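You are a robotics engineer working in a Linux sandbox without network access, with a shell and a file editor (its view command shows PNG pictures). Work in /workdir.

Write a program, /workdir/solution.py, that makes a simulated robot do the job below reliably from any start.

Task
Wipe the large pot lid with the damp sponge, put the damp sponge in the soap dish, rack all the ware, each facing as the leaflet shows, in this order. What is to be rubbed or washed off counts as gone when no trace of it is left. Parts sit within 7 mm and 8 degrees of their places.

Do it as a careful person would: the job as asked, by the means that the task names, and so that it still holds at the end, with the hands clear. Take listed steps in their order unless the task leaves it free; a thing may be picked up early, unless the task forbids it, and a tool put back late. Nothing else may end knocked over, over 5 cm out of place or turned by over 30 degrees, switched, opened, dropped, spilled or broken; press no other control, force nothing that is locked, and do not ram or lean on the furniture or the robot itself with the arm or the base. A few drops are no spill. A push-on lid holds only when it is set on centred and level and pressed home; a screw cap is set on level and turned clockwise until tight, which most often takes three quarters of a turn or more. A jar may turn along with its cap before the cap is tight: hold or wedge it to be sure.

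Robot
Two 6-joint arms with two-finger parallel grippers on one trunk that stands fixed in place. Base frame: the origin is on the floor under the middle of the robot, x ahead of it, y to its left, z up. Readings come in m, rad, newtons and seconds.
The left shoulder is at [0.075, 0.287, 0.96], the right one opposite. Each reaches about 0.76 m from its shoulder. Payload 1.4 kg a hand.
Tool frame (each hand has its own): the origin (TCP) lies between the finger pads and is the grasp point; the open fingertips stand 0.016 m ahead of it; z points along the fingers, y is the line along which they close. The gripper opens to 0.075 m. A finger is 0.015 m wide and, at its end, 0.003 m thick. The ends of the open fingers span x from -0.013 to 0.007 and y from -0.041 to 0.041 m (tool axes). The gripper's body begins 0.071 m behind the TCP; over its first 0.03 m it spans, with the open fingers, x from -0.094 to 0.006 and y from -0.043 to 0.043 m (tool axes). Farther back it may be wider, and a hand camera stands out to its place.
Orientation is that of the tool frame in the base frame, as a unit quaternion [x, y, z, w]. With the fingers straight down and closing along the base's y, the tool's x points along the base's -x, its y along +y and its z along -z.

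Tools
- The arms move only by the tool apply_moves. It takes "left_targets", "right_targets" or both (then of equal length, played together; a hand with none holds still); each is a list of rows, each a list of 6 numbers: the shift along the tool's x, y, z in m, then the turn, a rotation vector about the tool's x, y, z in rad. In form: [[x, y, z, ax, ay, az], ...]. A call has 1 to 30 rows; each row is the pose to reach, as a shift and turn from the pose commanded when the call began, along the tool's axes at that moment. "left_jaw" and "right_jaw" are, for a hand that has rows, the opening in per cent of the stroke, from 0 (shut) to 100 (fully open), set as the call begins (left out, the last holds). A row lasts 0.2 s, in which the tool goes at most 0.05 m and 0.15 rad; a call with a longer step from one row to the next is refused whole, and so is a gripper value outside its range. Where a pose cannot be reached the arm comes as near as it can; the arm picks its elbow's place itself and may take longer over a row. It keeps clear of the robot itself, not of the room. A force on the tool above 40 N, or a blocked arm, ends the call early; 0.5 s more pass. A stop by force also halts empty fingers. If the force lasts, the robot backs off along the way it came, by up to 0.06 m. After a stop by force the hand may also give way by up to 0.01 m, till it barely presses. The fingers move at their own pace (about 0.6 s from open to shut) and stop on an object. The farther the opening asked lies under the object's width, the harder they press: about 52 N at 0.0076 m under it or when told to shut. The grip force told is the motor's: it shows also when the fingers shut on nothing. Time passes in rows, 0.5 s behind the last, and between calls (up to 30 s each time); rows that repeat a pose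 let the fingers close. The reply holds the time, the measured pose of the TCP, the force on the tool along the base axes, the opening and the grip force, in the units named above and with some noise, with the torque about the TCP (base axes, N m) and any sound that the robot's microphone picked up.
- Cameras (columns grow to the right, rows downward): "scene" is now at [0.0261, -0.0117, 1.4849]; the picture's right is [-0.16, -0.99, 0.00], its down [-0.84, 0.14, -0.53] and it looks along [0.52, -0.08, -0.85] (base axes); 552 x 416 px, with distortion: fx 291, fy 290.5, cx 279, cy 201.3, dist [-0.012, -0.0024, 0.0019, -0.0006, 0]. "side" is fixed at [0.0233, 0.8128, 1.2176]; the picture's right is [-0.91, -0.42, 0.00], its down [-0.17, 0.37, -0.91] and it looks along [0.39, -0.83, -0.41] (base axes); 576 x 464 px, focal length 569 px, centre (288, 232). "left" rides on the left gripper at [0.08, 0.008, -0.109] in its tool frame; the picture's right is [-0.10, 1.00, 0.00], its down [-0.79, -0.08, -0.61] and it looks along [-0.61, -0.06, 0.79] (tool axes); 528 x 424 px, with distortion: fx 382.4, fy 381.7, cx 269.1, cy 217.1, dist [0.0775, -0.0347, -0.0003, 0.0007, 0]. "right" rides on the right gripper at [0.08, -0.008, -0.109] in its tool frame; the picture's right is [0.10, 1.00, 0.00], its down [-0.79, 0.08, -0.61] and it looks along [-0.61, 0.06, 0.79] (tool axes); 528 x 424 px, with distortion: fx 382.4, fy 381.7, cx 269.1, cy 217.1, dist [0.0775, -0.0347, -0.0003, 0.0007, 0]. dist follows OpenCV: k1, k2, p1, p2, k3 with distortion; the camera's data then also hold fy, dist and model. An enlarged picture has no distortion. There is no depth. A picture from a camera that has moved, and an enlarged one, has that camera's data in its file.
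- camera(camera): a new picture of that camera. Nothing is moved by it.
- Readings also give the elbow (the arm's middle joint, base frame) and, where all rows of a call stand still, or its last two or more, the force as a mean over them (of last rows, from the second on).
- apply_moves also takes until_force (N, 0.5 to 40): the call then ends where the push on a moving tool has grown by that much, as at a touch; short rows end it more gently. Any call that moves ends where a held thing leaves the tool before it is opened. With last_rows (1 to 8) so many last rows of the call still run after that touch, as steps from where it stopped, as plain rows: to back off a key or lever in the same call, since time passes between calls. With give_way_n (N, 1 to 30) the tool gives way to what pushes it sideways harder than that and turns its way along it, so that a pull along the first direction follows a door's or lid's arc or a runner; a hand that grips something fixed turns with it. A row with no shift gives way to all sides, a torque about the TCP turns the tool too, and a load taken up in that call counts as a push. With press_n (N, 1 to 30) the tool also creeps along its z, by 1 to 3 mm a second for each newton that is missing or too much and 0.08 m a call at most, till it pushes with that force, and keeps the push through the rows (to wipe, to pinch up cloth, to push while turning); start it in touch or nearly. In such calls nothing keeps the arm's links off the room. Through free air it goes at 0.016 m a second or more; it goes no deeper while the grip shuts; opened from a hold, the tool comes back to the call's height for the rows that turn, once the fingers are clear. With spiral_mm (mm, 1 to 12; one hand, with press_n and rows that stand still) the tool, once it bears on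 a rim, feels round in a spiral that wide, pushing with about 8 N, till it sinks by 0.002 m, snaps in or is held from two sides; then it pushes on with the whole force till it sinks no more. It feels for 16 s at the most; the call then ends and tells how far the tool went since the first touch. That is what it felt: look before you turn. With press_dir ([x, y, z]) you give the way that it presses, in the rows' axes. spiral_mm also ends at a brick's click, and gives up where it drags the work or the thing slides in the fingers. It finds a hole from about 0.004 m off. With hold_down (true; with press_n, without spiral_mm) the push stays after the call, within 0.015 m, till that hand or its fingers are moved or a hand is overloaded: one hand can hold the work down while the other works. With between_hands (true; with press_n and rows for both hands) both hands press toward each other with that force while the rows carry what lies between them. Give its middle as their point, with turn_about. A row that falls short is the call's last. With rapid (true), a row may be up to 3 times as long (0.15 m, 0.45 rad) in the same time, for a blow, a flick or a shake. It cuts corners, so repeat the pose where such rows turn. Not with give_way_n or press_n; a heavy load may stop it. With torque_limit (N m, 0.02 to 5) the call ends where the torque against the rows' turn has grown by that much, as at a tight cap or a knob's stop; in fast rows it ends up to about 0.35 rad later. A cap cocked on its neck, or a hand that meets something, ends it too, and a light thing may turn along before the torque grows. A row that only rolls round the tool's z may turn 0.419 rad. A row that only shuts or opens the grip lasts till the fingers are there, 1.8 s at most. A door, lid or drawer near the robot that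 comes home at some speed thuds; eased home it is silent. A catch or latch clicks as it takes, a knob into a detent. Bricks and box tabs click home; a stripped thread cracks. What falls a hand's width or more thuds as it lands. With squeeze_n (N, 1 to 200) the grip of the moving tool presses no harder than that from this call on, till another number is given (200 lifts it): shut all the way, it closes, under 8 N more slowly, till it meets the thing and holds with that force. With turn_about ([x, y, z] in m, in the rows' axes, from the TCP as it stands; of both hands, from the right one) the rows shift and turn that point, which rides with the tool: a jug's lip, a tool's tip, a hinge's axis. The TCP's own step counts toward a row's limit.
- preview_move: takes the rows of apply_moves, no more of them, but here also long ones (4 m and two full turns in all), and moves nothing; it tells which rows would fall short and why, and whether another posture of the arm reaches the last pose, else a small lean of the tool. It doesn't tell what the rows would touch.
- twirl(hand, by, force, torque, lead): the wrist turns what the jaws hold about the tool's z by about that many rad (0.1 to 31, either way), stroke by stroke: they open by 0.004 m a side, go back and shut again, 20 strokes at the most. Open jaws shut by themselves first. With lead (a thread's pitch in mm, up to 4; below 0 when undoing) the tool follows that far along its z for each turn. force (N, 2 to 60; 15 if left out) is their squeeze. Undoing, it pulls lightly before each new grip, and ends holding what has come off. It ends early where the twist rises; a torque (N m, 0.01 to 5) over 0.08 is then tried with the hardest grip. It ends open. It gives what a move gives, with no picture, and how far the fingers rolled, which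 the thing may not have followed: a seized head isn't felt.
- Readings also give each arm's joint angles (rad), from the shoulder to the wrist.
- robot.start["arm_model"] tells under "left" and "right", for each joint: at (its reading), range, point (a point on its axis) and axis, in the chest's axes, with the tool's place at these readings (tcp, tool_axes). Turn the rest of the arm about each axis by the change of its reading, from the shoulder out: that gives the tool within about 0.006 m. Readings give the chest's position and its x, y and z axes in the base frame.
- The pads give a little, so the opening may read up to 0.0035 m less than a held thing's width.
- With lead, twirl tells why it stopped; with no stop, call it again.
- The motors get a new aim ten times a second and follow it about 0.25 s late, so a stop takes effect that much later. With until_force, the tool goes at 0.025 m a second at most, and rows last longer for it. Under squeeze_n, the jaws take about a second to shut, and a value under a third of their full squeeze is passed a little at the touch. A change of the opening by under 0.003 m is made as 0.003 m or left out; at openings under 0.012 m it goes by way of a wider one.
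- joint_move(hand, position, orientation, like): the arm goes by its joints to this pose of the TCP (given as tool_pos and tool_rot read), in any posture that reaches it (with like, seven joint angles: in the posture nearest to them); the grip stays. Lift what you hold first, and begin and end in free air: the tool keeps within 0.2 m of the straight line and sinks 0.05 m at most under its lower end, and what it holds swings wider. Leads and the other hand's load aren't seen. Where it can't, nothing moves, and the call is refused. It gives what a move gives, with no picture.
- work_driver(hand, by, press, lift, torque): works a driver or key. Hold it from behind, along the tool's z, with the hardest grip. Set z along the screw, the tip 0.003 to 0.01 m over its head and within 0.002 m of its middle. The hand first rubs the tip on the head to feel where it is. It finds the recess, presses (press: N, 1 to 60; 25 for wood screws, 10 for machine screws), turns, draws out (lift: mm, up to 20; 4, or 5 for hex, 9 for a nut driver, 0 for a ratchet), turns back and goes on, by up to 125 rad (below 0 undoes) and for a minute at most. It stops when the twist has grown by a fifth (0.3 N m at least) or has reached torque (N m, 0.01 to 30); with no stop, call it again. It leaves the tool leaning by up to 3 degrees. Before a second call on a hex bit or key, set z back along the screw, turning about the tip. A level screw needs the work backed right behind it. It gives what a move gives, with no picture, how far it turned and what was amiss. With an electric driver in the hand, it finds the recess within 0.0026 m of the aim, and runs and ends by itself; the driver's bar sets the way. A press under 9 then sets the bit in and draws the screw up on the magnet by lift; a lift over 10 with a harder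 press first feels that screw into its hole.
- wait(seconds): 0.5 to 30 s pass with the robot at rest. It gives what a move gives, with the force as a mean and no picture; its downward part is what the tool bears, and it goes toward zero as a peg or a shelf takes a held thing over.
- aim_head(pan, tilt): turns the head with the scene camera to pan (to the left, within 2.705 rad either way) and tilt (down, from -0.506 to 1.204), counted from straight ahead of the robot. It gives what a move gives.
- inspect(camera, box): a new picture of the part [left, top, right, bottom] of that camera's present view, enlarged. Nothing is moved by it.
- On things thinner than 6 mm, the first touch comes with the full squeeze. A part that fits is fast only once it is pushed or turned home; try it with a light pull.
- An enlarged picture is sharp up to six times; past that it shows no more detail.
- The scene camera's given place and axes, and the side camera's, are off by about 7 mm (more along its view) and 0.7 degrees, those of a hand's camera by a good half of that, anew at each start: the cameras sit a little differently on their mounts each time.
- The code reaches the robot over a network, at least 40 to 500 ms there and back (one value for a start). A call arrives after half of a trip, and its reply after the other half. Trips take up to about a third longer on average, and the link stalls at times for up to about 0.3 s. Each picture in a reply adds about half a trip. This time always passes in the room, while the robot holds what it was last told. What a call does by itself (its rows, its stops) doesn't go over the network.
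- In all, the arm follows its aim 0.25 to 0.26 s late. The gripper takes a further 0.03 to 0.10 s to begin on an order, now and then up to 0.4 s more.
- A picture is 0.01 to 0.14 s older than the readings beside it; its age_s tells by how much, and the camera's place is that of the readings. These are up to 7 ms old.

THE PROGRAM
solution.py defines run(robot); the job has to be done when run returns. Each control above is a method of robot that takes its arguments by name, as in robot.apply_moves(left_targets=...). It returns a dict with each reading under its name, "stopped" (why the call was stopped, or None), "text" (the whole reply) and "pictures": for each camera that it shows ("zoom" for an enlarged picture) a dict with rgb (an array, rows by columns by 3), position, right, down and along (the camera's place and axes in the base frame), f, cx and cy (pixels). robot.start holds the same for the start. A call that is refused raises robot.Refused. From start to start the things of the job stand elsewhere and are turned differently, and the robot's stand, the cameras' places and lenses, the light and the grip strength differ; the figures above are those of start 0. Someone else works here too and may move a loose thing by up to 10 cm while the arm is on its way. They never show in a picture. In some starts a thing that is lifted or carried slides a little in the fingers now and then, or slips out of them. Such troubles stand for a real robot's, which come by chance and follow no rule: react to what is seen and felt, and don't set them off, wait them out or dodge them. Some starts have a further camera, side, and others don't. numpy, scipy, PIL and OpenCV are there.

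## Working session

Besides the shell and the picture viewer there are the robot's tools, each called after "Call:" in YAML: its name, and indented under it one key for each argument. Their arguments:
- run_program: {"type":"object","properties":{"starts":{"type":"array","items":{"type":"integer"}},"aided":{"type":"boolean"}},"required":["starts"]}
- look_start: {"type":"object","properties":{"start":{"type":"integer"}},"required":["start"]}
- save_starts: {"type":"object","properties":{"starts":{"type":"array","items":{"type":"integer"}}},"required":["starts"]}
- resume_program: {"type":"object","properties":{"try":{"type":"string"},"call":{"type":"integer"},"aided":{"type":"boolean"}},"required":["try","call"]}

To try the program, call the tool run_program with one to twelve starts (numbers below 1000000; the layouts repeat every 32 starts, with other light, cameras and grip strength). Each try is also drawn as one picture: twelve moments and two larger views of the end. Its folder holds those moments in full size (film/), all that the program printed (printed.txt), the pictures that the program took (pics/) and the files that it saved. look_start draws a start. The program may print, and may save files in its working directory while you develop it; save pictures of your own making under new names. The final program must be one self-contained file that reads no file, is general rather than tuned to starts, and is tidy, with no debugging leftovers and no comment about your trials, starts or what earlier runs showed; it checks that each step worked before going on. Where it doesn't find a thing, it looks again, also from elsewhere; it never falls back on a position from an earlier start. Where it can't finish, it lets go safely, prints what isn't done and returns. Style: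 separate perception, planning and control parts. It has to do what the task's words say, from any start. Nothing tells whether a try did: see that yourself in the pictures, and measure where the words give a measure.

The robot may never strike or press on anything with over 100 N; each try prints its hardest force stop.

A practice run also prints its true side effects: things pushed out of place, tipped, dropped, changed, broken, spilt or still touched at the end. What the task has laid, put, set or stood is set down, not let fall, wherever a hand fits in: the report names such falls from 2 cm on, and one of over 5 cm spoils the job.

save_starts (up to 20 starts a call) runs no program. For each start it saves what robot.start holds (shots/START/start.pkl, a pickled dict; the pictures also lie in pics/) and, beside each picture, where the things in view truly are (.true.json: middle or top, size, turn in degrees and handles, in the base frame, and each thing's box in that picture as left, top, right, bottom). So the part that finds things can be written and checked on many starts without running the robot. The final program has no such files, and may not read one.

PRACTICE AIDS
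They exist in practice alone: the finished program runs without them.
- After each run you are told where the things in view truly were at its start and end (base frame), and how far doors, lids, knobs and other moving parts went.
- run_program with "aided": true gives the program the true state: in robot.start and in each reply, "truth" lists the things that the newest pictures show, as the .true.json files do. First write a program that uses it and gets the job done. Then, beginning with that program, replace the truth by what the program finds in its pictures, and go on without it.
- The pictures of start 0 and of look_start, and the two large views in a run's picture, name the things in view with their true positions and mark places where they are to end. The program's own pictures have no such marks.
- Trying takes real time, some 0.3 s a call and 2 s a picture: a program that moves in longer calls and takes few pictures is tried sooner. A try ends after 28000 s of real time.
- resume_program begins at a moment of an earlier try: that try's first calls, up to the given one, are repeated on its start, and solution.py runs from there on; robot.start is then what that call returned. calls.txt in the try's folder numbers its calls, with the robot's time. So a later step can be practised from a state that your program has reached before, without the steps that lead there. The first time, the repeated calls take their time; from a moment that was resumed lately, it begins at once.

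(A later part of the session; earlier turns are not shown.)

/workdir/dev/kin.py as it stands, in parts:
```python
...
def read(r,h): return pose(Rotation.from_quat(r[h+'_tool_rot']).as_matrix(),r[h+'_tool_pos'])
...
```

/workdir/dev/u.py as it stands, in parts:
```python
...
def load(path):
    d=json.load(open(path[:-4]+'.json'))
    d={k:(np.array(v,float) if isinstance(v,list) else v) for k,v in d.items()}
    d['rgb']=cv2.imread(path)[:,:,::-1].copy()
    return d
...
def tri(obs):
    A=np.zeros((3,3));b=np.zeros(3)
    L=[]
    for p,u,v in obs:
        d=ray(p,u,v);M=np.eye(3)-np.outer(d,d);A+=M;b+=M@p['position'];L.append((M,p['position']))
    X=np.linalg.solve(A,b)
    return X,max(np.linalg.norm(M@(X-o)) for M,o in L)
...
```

View /workdir/pics/a.png

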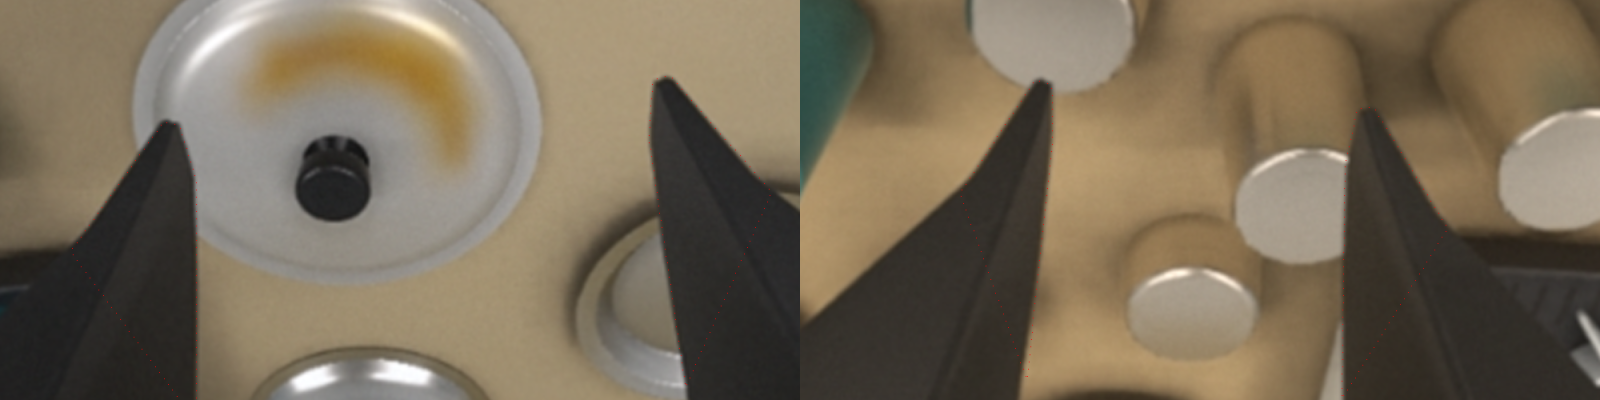

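```bash
mkdir -p /workdir/src; cd /workdir/src; cat > 00_geometry.py <<'EOF'
"""Wipe the large pot lid, put the sponge in the soap dish and load the dish drainer.

Parts: geometry, models of the things, perception, kinematics and calibration,
planning, control, and the job itself.  The world frame is the robot's base frame
as the scene camera sees it, lowered so that the table top is z = 0.
"""
from dataclasses import dataclass

import cv2
import numpy as np
from scipy.spatial.transform import Rotation

# ======================================================================================
# Geometry
# ======================================================================================

X, Y, Z = np.eye(3)
HANDS = ("left", "right")


class Trouble(Exception):
    """A step did not work out as planned."""


def pose(rotation=None, position=(0.0, 0.0, 0.0)):
    """Homogeneous transforms; both arguments may be stacks."""
    rotation = np.eye(3) if rotation is None else np.asarray(rotation, float)
    position = np.asarray(position, float)
    out = np.zeros(np.broadcast_shapes(rotation.shape[:-2], position.shape[:-1]) + (4, 4))
    out[..., :3, :3], out[..., :3, 3], out[..., 3, 3] = rotation, position, 1.0
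    return out


def shift(x, y, z):
    return pose(None, np.stack(np.broadcast_arrays(x, y, z), -1))


def matrix(rotvec):
    rotvec = np.asarray(rotvec, float)
    return Rotation.from_rotvec(rotvec.reshape(-1, 3)).as_matrix().reshape(rotvec.shape + (3,))


def rotvec(rotation):
    return Rotation.from_matrix(rotation.reshape(-1, 3, 3)).as_rotvec().reshape(rotation.shape[:-1])


def spin(axis, angle):
    return pose(matrix(np.multiply.outer(angle, axis)))


def inverse(T):
    back = np.swapaxes(T[..., :3, :3], -1, -2)
    return pose(back, -(back @ T[..., :3, 3:])[..., 0])


def carried(T, points):
    """The points (n, 3) moved by each of the transforms."""
    return np.asarray(points) @ np.swapaxes(T[..., :3, :3], -1, -2) + T[..., None, :3, 3]


def nudged(T, step):
    """T shifted by step[:3] and turned about its own origin by step[3:], in the outer axes."""
    step = np.asarray(step, float)
    return pose(matrix(step[..., 3:]) @ T[..., :3, :3], T[..., :3, 3] + step[..., :3])


def gap(A, B):
    """The step that nudges B onto A."""
    turn = rotvec(A[..., :3, :3] @ np.swapaxes(B[..., :3, :3], -1, -2))
    return np.concatenate([A[..., :3, 3] - B[..., :3, 3], turn], -1)


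def between(A, B, count):
    """Poses on the straight way from A (left out) to B."""
    return nudged(A, np.multiply.outer(np.arange(1, count + 1) / count, gap(B, A)))


def norm(v):
    return np.linalg.norm(v, axis=-1)


def heading(T):
    return np.arctan2(T[..., 1, 0], T[..., 0, 0])


def angle_between(a, b):
    return np.arccos(np.clip((a * b).sum(-1) / (norm(a) * norm(b)), -1.0, 1.0))


def degrees(first, last, step):
    return np.radians(np.arange(first, last + 1e-6, step))


def tool_pose(position, yaw=0.0, lean=0.0, roll=0.0):
    """Fingers down, then leaning by `lean` toward the heading `yaw`, rolled about themselves."""
    down = pose(np.diag([-1.0, 1.0, -1.0]))
    return pose(None, position) @ spin(Z, yaw) @ spin(-Y, lean) @ down @ spin(Z, roll)


def corners(xs, ys, zs):
    return np.array([[x, y, z] for x in xs for y in ys for z in zs], float)


def circle(radius, z=0.0, count=32, centre=(0.0, 0.0)):
    a = np.arange(count) * 2 * np.pi / count
    return np.c_[centre[0] + radius * np.cos(a), centre[1] + radius * np.sin(a), np.full(count, z)]


def rod(a, b, radius):
    a, b = np.array(a, float), np.array(b, float)
    u = np.cross(b - a, [0.3, 0.5, 0.8])
    v = np.cross(b - a, u)
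    ring = circle(radius, 0.0, 12)[:, :2] @ np.array([u / norm(u), v / norm(v)])
    return np.vstack([a + ring, b + ring])


@dataclass
class Solid:
    """A box (three half sizes) or a cylinder about z (radius, half height) at a pose."""
    at: np.ndarray
    half: tuple

    def moved(self, T):
        return Solid(T @ self.at, self.half)

    def distance(self, points):
        p = (points - self.at[:3, 3]) @ self.at[:3, :3]
        if len(self.half) == 2:
            p = np.stack([np.hypot(p[..., 0], p[..., 1]), p[..., 2]], -1)
        d = np.abs(p) - self.half
        return norm(np.maximum(d, 0.0)) + np.minimum(d.max(-1), 0.0)

    def hull(self):
        h = self.half
        if len(h) == 2:
            return carried(self.at, np.vstack([circle(h[0], -h[1], 24), circle(h[0], h[1], 24)]))
        return carried(self.at, corners((-h[0], h[0]), (-h[1], h[1]), (-h[2], h[2])))


def block(xs, ys, zs):
    spans = np.array([xs, ys, zs], float)
    return Solid(pose(None, spans.mean(1)), tuple(np.abs(spans[:, 1] - spans[:, 0]) / 2))


def drum(radius, low, high, centre=(0.0, 0.0)):
    return Solid(shift(centre[0], centre[1], (low + high) / 2), (radius, (high - low) / 2))


EOF
cat > 10_models.py <<'EOF'
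# ======================================================================================
# Models: the drainer, the ware and the hand (m)
# ======================================================================================

# The drainer's frame: origin on the table under its middle, x toward the large lid's slot,
# y toward the wire slots.
TRAY_X, TRAY_Y, TRAY_FLOOR, TRAY_WALL = 0.139, 0.222, 0.0153, 0.0472
SLOT_Y, WIRE_Z, WIRE_RADIUS = 0.121, 0.0629, 0.0021
SLOTS = ((0.1251, 0.1015, 0.093), (0.0641, 0.0384, 0.078), (-0.0011, -0.0247, 0.078),
         (-0.0513, -0.0749, 0.078), (-0.1015, -0.1251, 0.078))  # rear wire, front wire, half length
PEG_YS = (-0.0209, -0.0981, -0.1753)
TALL_PEG, SHORT_PEG = (0.0, 0.022, 0.0071, 0.0653), (-0.0925, 0.0255, 0.012, 0.0374)  # x, foot, tip, top
RING_AT, RING_RADIUS, RING_TOP = (0.0922, -0.0981), 0.0336, 0.0444


def drainer_white_parts():
    """The drainer's white pieces, each as the corners of a convex body."""
    parts = []
    for k, (rear, front, half) in enumerate(SLOTS):
        for side in (-1, 1):
            bend = [(0.0, WIRE_Z), (half - 0.007, WIRE_Z), (half - 0.002, WIRE_Z - 0.002),
                    (half, WIRE_Z - 0.007), (half, TRAY_FLOOR)]
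            for x in (rear, front):
                way = [(x, SLOT_Y + side * y, z) for y, z in bend]
                parts += [rod(a, b, WIRE_RADIUS) for a, b in zip(way, way[1:])]
            if k + 1 < len(SLOTS):
                for y in (SLOT_Y + side * 0.016, SLOT_Y + side * 0.048):
                    parts.append(rod((front, y, WIRE_Z), (SLOTS[k + 1][0], y, WIRE_Z), WIRE_RADIUS))
    for x, foot, tip, top in (TALL_PEG, SHORT_PEG):
        fin = np.vstack([corners((-foot, foot), (-0.0014, 0.0014), (TRAY_FLOOR, TRAY_FLOOR + 0.0045)),
                         corners((-tip, tip), (-0.0014, 0.0014), (top,))])
        parts += [carried(shift(x, y, 0.0) @ spin(Z, a), fin) for y in PEG_YS for a in (-np.pi / 4, np.pi / 4)]
    parts.append(np.vstack([circle(RING_RADIUS, z, 32, RING_AT) for z in (TRAY_FLOOR, RING_TOP)]))
    parts += [corners((0.0, x), (y, y - np.sign(y) * 0.003), (TRAY_FLOOR, TRAY_WALL))
              for x in (-TRAY_X, TRAY_X) for y in (-TRAY_Y, TRAY_Y)]
    return parts


DRAINER_WHITE = drainer_white_parts()
DRAINER_DARK = [corners((x, x + 2 * TRAY_X / 3), (y, y + TRAY_Y / 2), (TRAY_FLOOR,))
                for x in np.arange(3) * 2 * TRAY_X / 3 - TRAY_X for y in np.arange(4) * TRAY_Y / 2 - TRAY_Y]
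DRAINER_SOLIDS = (
    [block((-TRAY_X, TRAY_X), (-TRAY_Y, TRAY_Y), (0.0, TRAY_FLOOR)),
     block((-0.127, 0.127), (SLOT_Y - 0.08, SLOT_Y + 0.08), (0.0, WIRE_Z + WIRE_RADIUS)),
     block((0.099, 0.127), (SLOT_Y - 0.095, SLOT_Y + 0.095), (0.0, WIRE_Z + WIRE_RADIUS)),
     drum(RING_RADIUS, 0.0, RING_TOP, RING_AT)]
    + [block((s * TRAY_X, s * (TRAY_X - 0.003)), (-TRAY_Y, TRAY_Y), (0.0, 0.025)) for s in (-1, 1)]
    + [block((-TRAY_X, TRAY_X), (s * TRAY_Y, s * (TRAY_Y - 0.003)), (0.0, TRAY_WALL)) for s in (-1, 1)]
    + [drum((foot + 2 * tip) / 3, 0.0, top, (x, y)) for x, foot, tip, top in (TALL_PEG, SHORT_PEG) for y in PEG_YS])

KNOB_RADIUS, KNOB_LOW, KNOB_TOP = 0.015, 0.025, 0.037
PLATE_RADIUS, PLATE_HEIGHT = 0.0703, 0.0133
SPONGE_SIZE, DISH_SIZE = (0.085, 0.052, 0.029), (0.12, 0.084, 0.014)


@dataclass
class Kind:
    """A sort of thing; its frame is on the table under its middle, as it lies at the start."""
    name: str
    count: int
    radius: float
    height: float
    solids: list


def lid_kind(name, radius):
    return Kind(name, 1, radius, KNOB_TOP, [drum(radius, 0.0, 0.003), drum(radius - 0.015, 0.0, 0.01),
                                            drum(radius * 0.55, 0.0, 0.015), drum(KNOB_RADIUS, 0.0, KNOB_TOP)])


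def cup_kind(name, count, foot, top, height):
    return Kind(name, count, max(foot, top), height,
                [drum(foot, 0.0, height / 2), drum((foot + 2 * top) / 3, 0.0, height)])


def box_kind(name, size):
    x, y, z = size
    return Kind(name, 1, np.hypot(x, y) / 2, z, [block((-x / 2, x / 2), (-y / 2, y / 2), (0.0, z))])


LARGE_LID, SMALL_LID = lid_kind("large lid", 0.085), lid_kind("small lid", 0.07)
PLATE = Kind("plate", 3, PLATE_RADIUS, PLATE_HEIGHT, [drum(0.055, 0.0, PLATE_HEIGHT), drum(PLATE_RADIUS, 0.01, PLATE_HEIGHT)])
TUMBLER = cup_kind("tumbler", 3, 0.029, 0.025, 0.082)
BOWL = cup_kind("bowl", 3, 0.032, 0.029, 0.032)
CADDY = cup_kind("cutlery cup", 1, 0.028, 0.029, 0.088)
SPONGE, DISH = box_kind("sponge", SPONGE_SIZE), box_kind("soap dish", DISH_SIZE)

STROKE, FINGER_TIP = 0.075, 0.016
FINGER_SECTIONS = ((0.016, -0.006, 0.003), (0.008, -0.012, 0.0042), (0.0, -0.018, 0.0055), (-0.016, -0.031, 0.008),
                   (-0.026, -0.05, 0.013), (-0.036, -0.068, 0.018), (-0.048, -0.095, 0.022),
                   (-0.06, -0.095, 0.024), (-0.072, -0.095, 0.024))  # z, x of the slanted edge, thickness


def fingertip_parts(opening):
    """The last 32 mm of both fingers, as the hand's camera sees them."""
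    h = opening / 2
    return [np.array([[0.0054, s * h, 0.016], [-0.0056, s * h, 0.016], [-0.0292, s * h, -0.016], [0.007, s * h, -0.016],
                      [0.0054, s * (h + 0.0029), 0.017], [0.007, s * (h + 0.0079), -0.016]]) for s in (-1, 1)]


def hand_parts(opening):
    """Convex pieces of the fingers and the palm."""
    parts = [corners((-0.096, 0.006), (-0.043, 0.043), (-0.058, -0.09))]
    for s in (-1, 1):
        slabs = [corners((x, 0.007), (s * opening / 2, s * (opening / 2 + t)), (z,)) for z, x, t in FINGER_SECTIONS]
        parts += [np.vstack(slabs[:4]), np.vstack(slabs[3:])]
    return parts


def hand_points(opening):
    """Points on the surface of the hand with its camera, in the tool frame."""
    points = [corners(np.linspace(x, 0.007, 2 + int((0.007 - x) / 0.02)), (s * opening / 2, s * (opening / 2 + t)), (z,))
              for z, x, t in FINGER_SECTIONS for s in (-1, 1)]
    points.append(corners(np.linspace(-0.096, 0.005, 5), np.linspace(-0.043, 0.043, 5), (-0.061, -0.09)))
    points += [circle(0.031, z, 8, (-0.045, 0.0)) for z in (-0.11, -0.135, -0.16, -0.18, -0.2)]
    points.append(corners(np.linspace(0.0, 0.075, 6), (0.0,), (-0.118, -0.128)))
    points.append(corners((0.071, 0.105), (-0.021, 0.0, 0.021), (-0.121,)))
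    points.append(corners((0.088,), (-0.021, 0.0, 0.021), (-0.104, -0.138)))
    return np.vstack(points + [corners((-0.096,), (-0.022, 0.022), (-0.112,))])


EOF
cat > 20_camera.py <<'EOF'
# ======================================================================================
# Perception: pictures and edge fitting
# ======================================================================================

class View:
    """An undistorted picture, with the pose of its camera (x right, y down, z ahead)."""

    def __init__(self, picture):
        self.focal = np.array([picture["f"], picture.get("fy", picture["f"])], float)
        self.centre = np.array([picture["cx"], picture["cy"]], float) - 0.5
        self.rgb = np.ascontiguousarray(picture["rgb"])
        self.height, self.width = self.rgb.shape[:2]
        seen = np.full((self.height, self.width), 255, np.uint8)
        if "dist" in picture:
            lens = np.array([[self.focal[0], 0, self.centre[0]], [0, self.focal[1], self.centre[1]], [0, 0, 1]])
            self.rgb, seen = (cv2.undistort(im, lens, np.array(picture["dist"], float)) for im in (self.rgb, seen))
        self.hidden = cv2.dilate((seen < 255).astype(np.uint8), np.ones((7, 7), np.uint8))
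        axes = Rotation.from_matrix(np.array([picture["right"], picture["down"], picture["along"]]).T)
        self.told = pose(axes.as_matrix(), picture["position"])
        self.at = self.told
        self.smooth = cv2.GaussianBlur(self.rgb.astype(np.float32), (0, 0), 0.7)

    def project(self, points, at=None):
        """Pixels and depths of points, seen from the camera pose `at`."""
        at = self.at if at is None else at
        local = (np.asarray(points) - at[:3, 3]) @ at[:3, :3]
        return local[..., :2] / np.maximum(local[..., 2:], 1e-3) * self.focal + self.centre, local[..., 2]

    def on_level(self, pixels, z):
        """Where the rays of these pixels meet the level z."""
        flat = (np.asarray(pixels, float) - self.centre) / self.focal
        rays = np.concatenate([flat, np.ones_like(flat[..., :1])], -1) @ self.at[:3, :3].T
        return self.at[:3, 3] + rays * (z - self.at[2, 3]) / rays[..., 2:]

    def mask(self, parts, at=None):
        """The pixels that convex parts cover."""
        out = np.zeros((self.height, self.width), np.uint8)
        for part in parts:
            pixels, depth = self.project(part, at)
            if (depth > 0.02).sum() > 2:
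                hull = cv2.convexHull(np.clip(pixels[depth > 0.02], -2e4, 2e4).astype(np.float32))
                cv2.fillConvexPoly(out, np.round(hull * 16).astype(np.int32), 1, cv2.LINE_8, 4)
        return out

    def hide(self, parts, at=None, margin=4):
        self.hidden |= cv2.dilate(self.mask(parts, at), np.ones((2 * margin + 1,) * 2, np.uint8))

    def inside(self, pixels, border=6):
        return ((pixels > border) & (pixels < [self.width - 1 - border, self.height - 1 - border])).all(-1)

    @staticmethod
    def sample(image, pixels):
        pixels = np.atleast_2d(pixels).astype(np.float32)
        grid = pixels if pixels.ndim == 3 else pixels[None]
        values = cv2.remap(image, grid[..., 0], grid[..., 1], cv2.INTER_LINEAR, borderMode=cv2.BORDER_REPLICATE)
        return values if pixels.ndim == 3 else values[0]

    def looked_up(self, mask, pixels):
        index = np.clip(np.round(pixels).astype(int), 0, [self.width - 1, self.height - 1])
        return mask[index[..., 1], index[..., 0]] > 0


def outline(view, parts, at, step=3.0):
    """Points on the joint outline of convex parts, and the outward normals of their pixels."""
    starts, ends = [np.zeros((0, 3))], [np.zeros((0, 3))]
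    for part in parts:
        pixels, depth = view.project(part, at)
        if depth.min() > 0.02:
            order = cv2.convexHull(pixels.astype(np.float32), returnPoints=False)[:, 0]
            starts.append(part[order])
            ends.append(part[np.roll(order, -1)])
    starts, ends = np.vstack(starts), np.vstack(ends)
    along = view.project(ends, at)[0] - view.project(starts, at)[0]
    counts = np.minimum(norm(along) / step + 0.5, 300).astype(int)
    edge = np.repeat(np.arange(len(counts)), counts)
    share = (np.arange(len(edge)) - np.repeat(np.cumsum(counts) - counts, counts) + 0.5) / counts[edge]
    points = starts[edge] + (ends - starts)[edge] * share[:, None]
    normals = along[edge, ::-1] * [1, -1] / norm(along[edge])[:, None]
    pixels = view.project(points, at)[0]
    covered = view.mask(parts, at)
    keep = view.inside(pixels)
    for out in (1.5, 2.5):
        keep &= ~view.looked_up(covered, pixels + out * normals)
    return points[keep], normals[keep]


def strongest_edges(view, image, pixels, normals, reach, least):
    """Offsets (pixels) along the normals to the nearest strong edge, and which were found.

    In a grey image only steps from bright to dark count; in a colour image any step does.
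    """
    steps = np.arange(-reach - 1, reach + 1.01, 0.5)
    profiles = view.sample(image, pixels[:, None] + steps[:, None] * normals[:, None])
    slope = profiles[:, :-2] - profiles[:, 2:]
    slope, steps = norm(slope) if slope.ndim == 3 else slope, steps[1:-1]
    peak = np.zeros_like(slope)
    peak[:, 1:-1] = slope[:, 1:-1] * ((slope[:, 1:-1] >= slope[:, :-2]) & (slope[:, 1:-1] > slope[:, 2:]))
    k = np.clip((np.sqrt(np.maximum(peak, 0)) * np.exp(-0.5 * (steps / reach) ** 2)).argmax(1), 1, len(steps) - 2)
    rows = np.arange(len(k))
    a, b, c = slope[rows, k - 1], slope[rows, k], slope[rows, k + 1]
    return steps[k] + 0.5 * np.clip(0.5 * (a - c) / np.minimum(a - 2 * b + c, -1e-6), -1, 1), peak[rows, k] > least


def normal_slopes(view, points, normals, at):
    """How fast each pixel moves along its normal as its point moves (pixels per m)."""
    local = (points - at[:3, 3]) @ at[:3, :3]
    flat = normals * view.focal
    return np.c_[flat, -(flat * local[:, :2]).sum(1) / local[:, 2]] / local[:, 2:] @ at[:3, :3].T


@dataclass
class Fit:
    """A fitted pose, its information matrix, and how many of the looked-for edge points agree."""
    at: np.ndarray
    information: np.ndarray
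    share: float
    count: int


def fit_camera(views, edges, start, expected, spread, reaches):
    """The pose of a camera from which a model's edges fall on those of its pictures.

    edges(view, at) gives the image to search, the model's edge points and their normals.
    """
    prior, at = np.diag(np.repeat(spread, 3) ** -2.0), start
    for reach in reaches:
        found, sought = [], 0
        for view in views:
            image, points, normals = edges(view, at)
            sought += len(points)
            if len(points):
                pixels = view.project(points, at)[0]
                offsets, ok = strongest_edges(view, image, pixels, normals, reach, 6.0)
                found.append((view, points[ok], normals[ok], (pixels + offsets[:, None] * normals)[ok]))
        if sought < 20:
            return Fit(start, np.zeros((6, 6)), 0.0, 0)
        for _ in range(3):
            misses = np.concatenate([((aims - v.project(p, at)[0]) * n).sum(1) for v, p, n, aims in found])
            slopes = np.vstack([normal_slopes(v, p, n, at) for v, p, n, _ in found])
            rows = np.c_[-slopes, np.cross(slopes, np.vstack([f[1] for f in found]) - at[:3, 3])]
            weights = 0.3 / (1 + (misses / (0.3 * reach)) ** 2)
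            information = rows.T @ (rows * weights[:, None])
            at = nudged(at, np.linalg.solve(information + prior, rows.T @ (weights * misses) - prior @ gap(at, expected)))
    agree = int((np.abs(misses) < 1.0).sum())
    return Fit(at, information, agree / sought, agree)


def drainer_edges(view, at):
    points, normals = outline(view, DRAINER_WHITE, at)
    outside = view.project(points, at)[0] + 2.5 * normals
    keep = view.looked_up(view.mask(DRAINER_DARK, at), outside) & ~view.looked_up(view.hidden, outside)
    return view.smooth.min(2), points[keep], normals[keep]


def drainer_guesses(view, at, reach, rolls, count):
    """Camera poses near `at` (drainer frame) from which the white parts best match the picture."""
    def band(image):
        return cv2.GaussianBlur(image, (0, 0), 1.2) - cv2.GaussianBlur(image, (0, 0), 7.0)

    image = band(np.log(view.smooth.min(2) + 20)) * (view.hidden == 0)
    image = cv2.copyMakeBorder(image, reach, reach, reach, reach, cv2.BORDER_CONSTANT, value=0)
    guesses = []
    for roll in rolls:
        rolled = at @ spin(Z, roll)
        scores = cv2.matchTemplate(image, band(view.mask(DRAINER_WHITE, rolled).astype(np.float32)), cv2.TM_CCORR)
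        rows, columns = np.nonzero(scores == cv2.dilate(scores, np.ones((9, 9))))
        for i in np.argsort(-scores[rows, columns])[:3]:
            turn = 0.9 * np.array([rows[i] - reach, reach - columns[i], 0.0]) / view.focal[0]
            guesses.append((scores[rows[i], columns[i]], rolled @ pose(matrix(turn))))
    return [at for _, at in sorted(guesses, key=lambda g: -g[0])[:count]]


def sight_drainer(view, expected, sure):
    """The pose of a hand's camera in the drainer's frame, or None."""
    starts = [expected] if sure else drainer_guesses(view, expected, 55, np.linspace(-0.1, 0.1, 7), 7)
    fits = [fit_camera([view], drainer_edges, at, expected, (0.015, 0.06), (6, 4, 3, 2, 2)) for at in starts]
    best = max(fits, key=lambda fit: fit.share)
    return best if best.share > 0.78 and best.count > 150 else None


def sight_fingers(views, opening, expected):
    """The pose of a hand's camera in its tool frame, from the dark fingertips in several pictures."""
    darkness = 255 - np.max([view.smooth.max(2) for view in views], axis=0)

    def edges(view, at):
        points, normals = outline(view, fingertip_parts(opening), at, 2.0)
        keep = points[:, 2] > -0.0155
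        return darkness, points[keep], normals[keep]

    starts = [nudged(expected, np.r_[step, 0, 0, 0]) for step in corners(*[(-0.004, 0.004)] * 3)]
    fits = [fit_camera(views[:1], edges, at, expected, (0.005, 0.008), (12, 8, 5, 3, 2, 2)) for at in starts]
    best = max(fits, key=lambda fit: fit.share)
    return best if best.share > 0.7 else None


def locate_drainer(view):
    """The drainer's pose in the base frame from a whole scene picture, or None."""
    cell, level, half = 0.004, 0.775, 65
    xs, ys = np.arange(0.15, 1.1, cell), np.arange(-0.75, 0.75, cell)
    grid = np.stack(np.meshgrid(xs, ys, [level], indexing="ij"), -1)[:, :, 0]
    plan = view.sample(view.smooth, view.project(grid, view.told)[0])
    red, green, blue = plan.transpose(2, 0, 1)
    teal = (np.minimum(green, blue) - red > 0.2 * green + 4).astype(np.float32)
    dark = (plan.max(2) < 0.55 * np.percentile(red, 75)).astype(np.float32) * (1 - teal)
    u, v = np.meshgrid(*[np.arange(-half, half + 1) * cell] * 2, indexing="ij")
    matches = []
    for yaw in degrees(0, 356, 4):
        x, y = u * np.cos(yaw) + v * np.sin(yaw), v * np.cos(yaw) - u * np.sin(yaw)
        tray = (abs(x) < TRAY_X) & (abs(y) < TRAY_Y - 0.007)
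        around = (abs(x) < TRAY_X + 0.02) & (abs(y) < TRAY_Y + 0.02) & ~tray
        seats = (abs(x) < 0.135) & (abs(y - SLOT_Y) < 0.07)
        scores = (cv2.matchTemplate(dark, (tray * np.where(y < 0.04, 1.0, 0.2) - around).astype(np.float32), cv2.TM_CCORR)
                  + cv2.matchTemplate(teal, 4 * seats.astype(np.float32), cv2.TM_CCORR))
        i, j = np.unravel_index(scores.argmax(), scores.shape)
        matches.append((scores[i, j], shift(xs[i + half], ys[j + half], level - 0.03) @ spin(Z, yaw)))
    fits = []
    for _, guess in sorted(matches, key=lambda m: -m[0])[:4]:
        expected = inverse(guess) @ view.told
        fits += [fit_camera([view], drainer_edges, at, expected, (0.03, 0.02), (3, 3, 2, 2, 2))
                 for at in drainer_guesses(view, expected, 12, (-0.03, 0.0, 0.03), 2)]
    best = max(fits, key=lambda fit: fit.share)
    return view.told @ inverse(best.at) if best.share > 0.7 else None


EOF
cat > 40_kinematics.py <<'EOF'
# ======================================================================================
# Kinematics and calibration
# ======================================================================================

UPPER_ARM, FOREARM, ELBOW_BEND = 0.264, np.hypot(0.245, 0.06), np.arctan2(0.06, 0.245)
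SHOULDER_OUT, WRIST_LINK, WRIST_TO_TOOL = 0.02, 0.074, np.array([0.0441, 0.0, 0.1663])
JOINTS = [0, 1, 3, 4, 5, 6]  # the readings hold one more joint, which never moves
LIMITS = np.array([[-1.9, 1.9], [-1.0, 2.05], [0.035, 2.9], [-1.535, 1.535], [0.035, 3.1], [-2.059, 2.059]])
SIDE = {"left": -1.0, "right": 1.0}
TOOL_AT_ZERO = pose(np.array([[0.0, 0.0, 1.0], [0.0, 1.0, 0.0], [-1.0, 0.0, 0.0]]))


def arm_root(hand):
    """The point of the first joint's axis at shoulder height, in the base frame."""
    return np.array([0.06, -0.3 * SIDE[hand], 0.96])


def arm_frames(hand, q):
    """Shoulder and elbow points, and the frames of the wrist link and the tool, in the base frame."""
    side = SIDE[hand]
    plane = pose(None, arm_root(hand)) @ spin(Z, side * q[..., 0]) @ shift(SHOULDER_OUT, 0.0, 0.0)
    elbow = plane @ spin(Y, q[..., 1]) @ shift(0.0, 0.0, UPPER_ARM)
    wrist = elbow @ spin(Y, q[..., 2] - np.pi / 2) @ shift(0.245, 0.0, 0.06) @ spin(Y, q[..., 3])
    tool = (wrist @ shift(WRIST_LINK, 0.0, 0.0) @ spin(Z, side * (np.pi / 2 - q[..., 4])) @ spin(X, side * q[..., 5])
            @ TOOL_AT_ZERO @ pose(None, WRIST_TO_TOOL))
    return plane[..., :3, 3], elbow[..., :3, 3], wrist, tool


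def forward(hand, q):
    return arm_frames(hand, np.asarray(q, float))[3]


def backward(hand, T):
    """Joint angles (elbow up) for tool poses in the base frame, and the reach to spare (m)."""
    side, x, z = SIDE[hand], T[..., :3, 0], T[..., :3, 2]
    wrist = T[..., :3, 3] - T[..., :3, :3] @ WRIST_TO_TOOL - arm_root(hand)
    yaw = np.arctan2(wrist[..., 1], wrist[..., 0])
    c, s = np.cos(yaw), np.sin(yaw)
    aside = np.arcsin(np.clip(z[..., 1] * c - z[..., 0] * s, -1, 1))
    pitch = np.arctan2(-z[..., 2], z[..., 0] * c + z[..., 1] * s)
    out = np.hypot(wrist[..., 0], wrist[..., 1]) - SHOULDER_OUT - WRIST_LINK * np.cos(pitch)
    up = wrist[..., 2] + WRIST_LINK * np.sin(pitch)
    span = np.hypot(out, up)
    bend = np.arccos(np.clip((span ** 2 - UPPER_ARM ** 2 - FOREARM ** 2) / (2 * UPPER_ARM * FOREARM), -1, 1))
    shoulder = np.arctan2(out, up) - np.arctan2(FOREARM * np.sin(bend), UPPER_ARM + FOREARM * np.cos(bend))
    nod = (pitch - shoulder - bend - ELBOW_BEND + 1.5 * np.pi) % (2 * np.pi) - np.pi
    unrolled = -np.stack([np.sin(pitch) * c, np.sin(pitch) * s, np.cos(pitch)], -1)
    roll = np.arctan2((np.cross(unrolled, x) * z).sum(-1), (unrolled * x).sum(-1))
    q = np.stack([side * yaw, shoulder, bend + ELBOW_BEND, nod, np.pi / 2 - side * aside, side * roll], -1)
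    return q, UPPER_ARM + FOREARM - span


def gravity_loads(q):
    """Rough torques of the arm's own weight on its joints (N m)."""
    pitch = q[..., 1] + q[..., 2] + q[..., 3] - np.pi / 2
    wrist = (0.78 + 0.54 * np.sin(q[..., 4])) * np.cos(pitch)
    elbow = wrist + 17.7 * FOREARM * np.sin(q[..., 1] + q[..., 2] - ELBOW_BEND)
    none = np.zeros_like(pitch)
    return np.stack([none, elbow + 29.4 * UPPER_ARM * np.sin(q[..., 1]), elbow, wrist,
                     0.54 * np.cos(q[..., 4]) * np.sin(pitch), none], -1)


class Calibration:
    """Where an arm truly is for given joint readings, learnt from what its camera sights.

    Unknowns: the pose of the arm's foot, joint offsets, joint sag and the camera's mount.
    """

    SPREAD = np.r_[[0.01] * 3, [0.02] * 3, [0.03] * 6, 1e-6, 0.001, 0.002, 0.006, 0.02, 1e-6, [0.005] * 3, [0.008] * 3]
    USUAL = np.r_[np.zeros(12), 0.0, 0.0005, 0.001, 0.006, 0.02, 0.0, np.zeros(6)]
    PLAY = np.diag([0.0008] * 3 + [0.003] * 3) ** 2

    def __init__(self, hand, base, mount):
        self.hand, self.base, self.nominal_mount = hand, base, mount
        self.values = self.USUAL.copy()
        self.sightings, self.mount_fit = [], None

    def foot(self, values=None):
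        """The transform from the base frame to the world, as this arm stands in it."""
        values = self.values if values is None else values
        root = pose(None, arm_root(self.hand))
        return self.base @ nudged(root, values[:6]) @ inverse(root)

    def mount(self, values=None):
        return nudged(self.nominal_mount, (self.values if values is None else values)[18:])

    def true_joints(self, q, values=None):
        values = self.values if values is None else values
        return q + values[6:12] + values[12:18] * gravity_loads(q)

    def tool(self, q, values=None):
        """The tool's pose in the world for joint readings."""
        return self.foot(values) @ forward(self.hand, self.true_joints(np.asarray(q, float), values))

    def joints(self, T):
        """Joint readings for tool poses in the world, and the reach to spare (m)."""
        true, spare = backward(self.hand, inverse(self.foot()) @ T)
        q = 2 * true - self.true_joints(true)
        return q + true - self.true_joints(q), spare

    def add(self, q, fit, drainer):
        """Learn from the camera's pose as fitted in the drainer's frame."""
        turn = np.kron(np.eye(2), drainer[:3, :3])
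        covariance = turn @ np.linalg.inv(fit.information + np.eye(6)) @ turn.T + self.PLAY
        self.sightings.append((q, drainer @ fit.at, np.linalg.cholesky(np.linalg.inv(covariance)).T))
        self.solve()

    def residuals(self, values):
        out = [(values - self.USUAL) / self.SPREAD]
        if self.sightings:
            q, seen, weights = (np.array(column) for column in zip(*self.sightings))
            misses = (weights @ gap(self.tool(q, values) @ self.mount(values), seen)[..., None])[..., 0]
            out.append((misses / np.sqrt(np.maximum(norm(misses) / 5, 1))[:, None]).ravel())
        if self.mount_fit:
            covariance = np.linalg.inv(self.mount_fit.information + np.eye(6)) + np.diag([0.0003] * 3 + [0.001] * 3) ** 2
            out.append(np.linalg.cholesky(np.linalg.inv(covariance)).T @ gap(self.mount(values), self.mount_fit.at))
        return np.concatenate(out)

    def solve(self):
        for _ in range(3):
            now = self.residuals(self.values)
            slopes = np.array([self.residuals(self.values + step) - now for step in np.diag(self.SPREAD * 1e-3)]).T
            self.values = self.values - np.linalg.lstsq(slopes * 1e3, now, rcond=None)[0] * self.SPREAD


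EOF
cat > ../build.sh <<'EOF'
#!/bin/bash
# build.sh [experiment.py] : joins src/*.py (plus an experiment that overrides run) into solution.py
cd /workdir; cat src/*.py > dev/sol.py; cp dev/sol.py solution.py
if [ -n "$1" ]; then cat dev/debug.py "$1" >> solution.py; fi
python3 -m py_compile solution.py
EOF
chmod +x ../build.sh; touch ../dev/debug.py; ../build.sh; cd ../dev; cat > t13.py <<'EOF'
from u import load; from sol import *
import pickle,time,kin
np.set_printoptions(precision=2,suppress=True,linewidth=170)
st,log=pickle.load(open('../runs/006_start0/log.pkl','rb'))
q=np.array([0.3,0.5,1.2,0.7,1.1,0.9])
for h in HANDS: print(gap(forward(h,q),kin.Kin(st,h).fk(q))*1000,backward(h,forward(h,q)))
v=View(st['pictures']['scene']);t=time.time();R=locate_drainer(v);print(R,time.time()-t)
D=shift(R[0,3],R[1,3],0)@spin(Z,heading(R));base=D@inverse(R)
for h in HANDS:
    L=[l for l in log if l[0]==h];cal=None;vs=[]
    for i,(_,T,r,pic) in enumerate(L):
        v=View(pic);q=backward(h,kin.read(r,h))[0]
        cal=cal or Calibration(h,base,inverse(kin.read(r,h))@v.told)
        v.hide(hand_parts(0.075),cal.mount(),8);vs.append(v)
        e=inverse(D)@cal.tool(q)@cal.mount();t=time.time();f=sight_drainer(v,e,i>3)
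        if f: cal.add(q,f,D)
        if i==3:
            cal.mount_fit=m=sight_fingers(vs,0.075,cal.nominal_mount);print('fingers',m.share,gap(m.at,cal.nominal_mount)*1000);cal.solve()
        if i<8 or not f: print(h,i,f and (round(f.share,2),f.count,gap(f.at,e)*1000),round(time.time()-t,2))
    print(cal.values*1000,np.sqrt((cal.residuals(cal.values)**2).mean()))
EOF
python3 t13.py
```

```text
[ 0.01  0.07  0.14 -0.01 -0.   -0.2 ] (array([0.3, 0.5, 1.2, 0.7, 1.1, 0.9]), np.float64(0.058285166729010185))
[ 0.01  0.06 -0.02 -0.06  0.03 -0.01] (array([0.3, 0.5, 1.2, 0.7, 1.1, 0.9]), np.float64(0.058285166729010185))
[[ 1.    0.02  0.01  0.61]
 [-0.02  1.    0.   -0.13]
 [-0.01 -0.    1.    0.74]
 [ 0.    0.    0.    1.  ]] 0.8655626773834229
left 0 (0.94, 1218, array([-12.3 ,   7.85,  10.52,  -4.36, -47.46, -28.44])) 0.62
left 1 None 0.6
left 2 (0.89, 1020, array([11.05, -2.01, -7.7 ,  3.6 , 32.38, 20.61])) 0.6
fingers 0.9795918367346939 [ 1.57 -2.07  2.25 -2.59 -2.57  3.12]
left 3 (0.84, 726, array([ -9.11,   1.85,   8.29,  -3.11, -32.24, -14.77])) 0.69
left 4 (0.96, 834, array([ -4.23,   2.33,   3.31,  -1.98, -15.29,  -7.24])) 0.09
left 5 (0.97, 1261, array([ 3.62, -2.  , -3.24,  3.81,  8.94,  8.47])) 0.09
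left 6 (0.91, 1230, array([ 0.3 , -0.96,  0.3 ,  0.39, -3.4 ,  2.58])) 0.09
left 7 (0.98, 1329, array([-0.07, -0.06, -0.54,  1.99, -2.08,  0.98])) 0.09
[-11.44  18.07   3.68  -1.73 -12.77  -4.01   9.04  10.9   -3.8  -36.21   3.09 -20.91  -0.     0.39   1.36   6.65  21.93  -0.     0.64  -2.21   2.18  -4.14   0.37   1.86] 0.6002638812136643
right 0 None 0.6
right 1 None 0.59
right 2 None 0.59
fingers 0.9736842105263158 [ 2.69 -0.4  -2.25  2.49 -2.08 -3.46]
right 3 (0.96, 510, array([ -7.27,  19.42,   5.83,  -4.96, -16.67, -23.39])) 0.7
right 4 (0.95, 1364, array([ -4.21,   9.73,   4.32,   9.79, -10.33,  -5.85])) 0.1
right 5 None 0.08
right 6 None 0.07
right 7 None 0.07
right 8 None 0.07
right 9 None 0.08
[-13.05  18.05   7.35  -7.53 -10.48  -3.73  -8.38  13.82  -1.88 -16.09   0.16  14.94  -0.     0.15   1.44   6.55  18.87   0.     2.04  -0.79  -2.67  -0.36   1.55  -4.57] 0.5734664321221926
```

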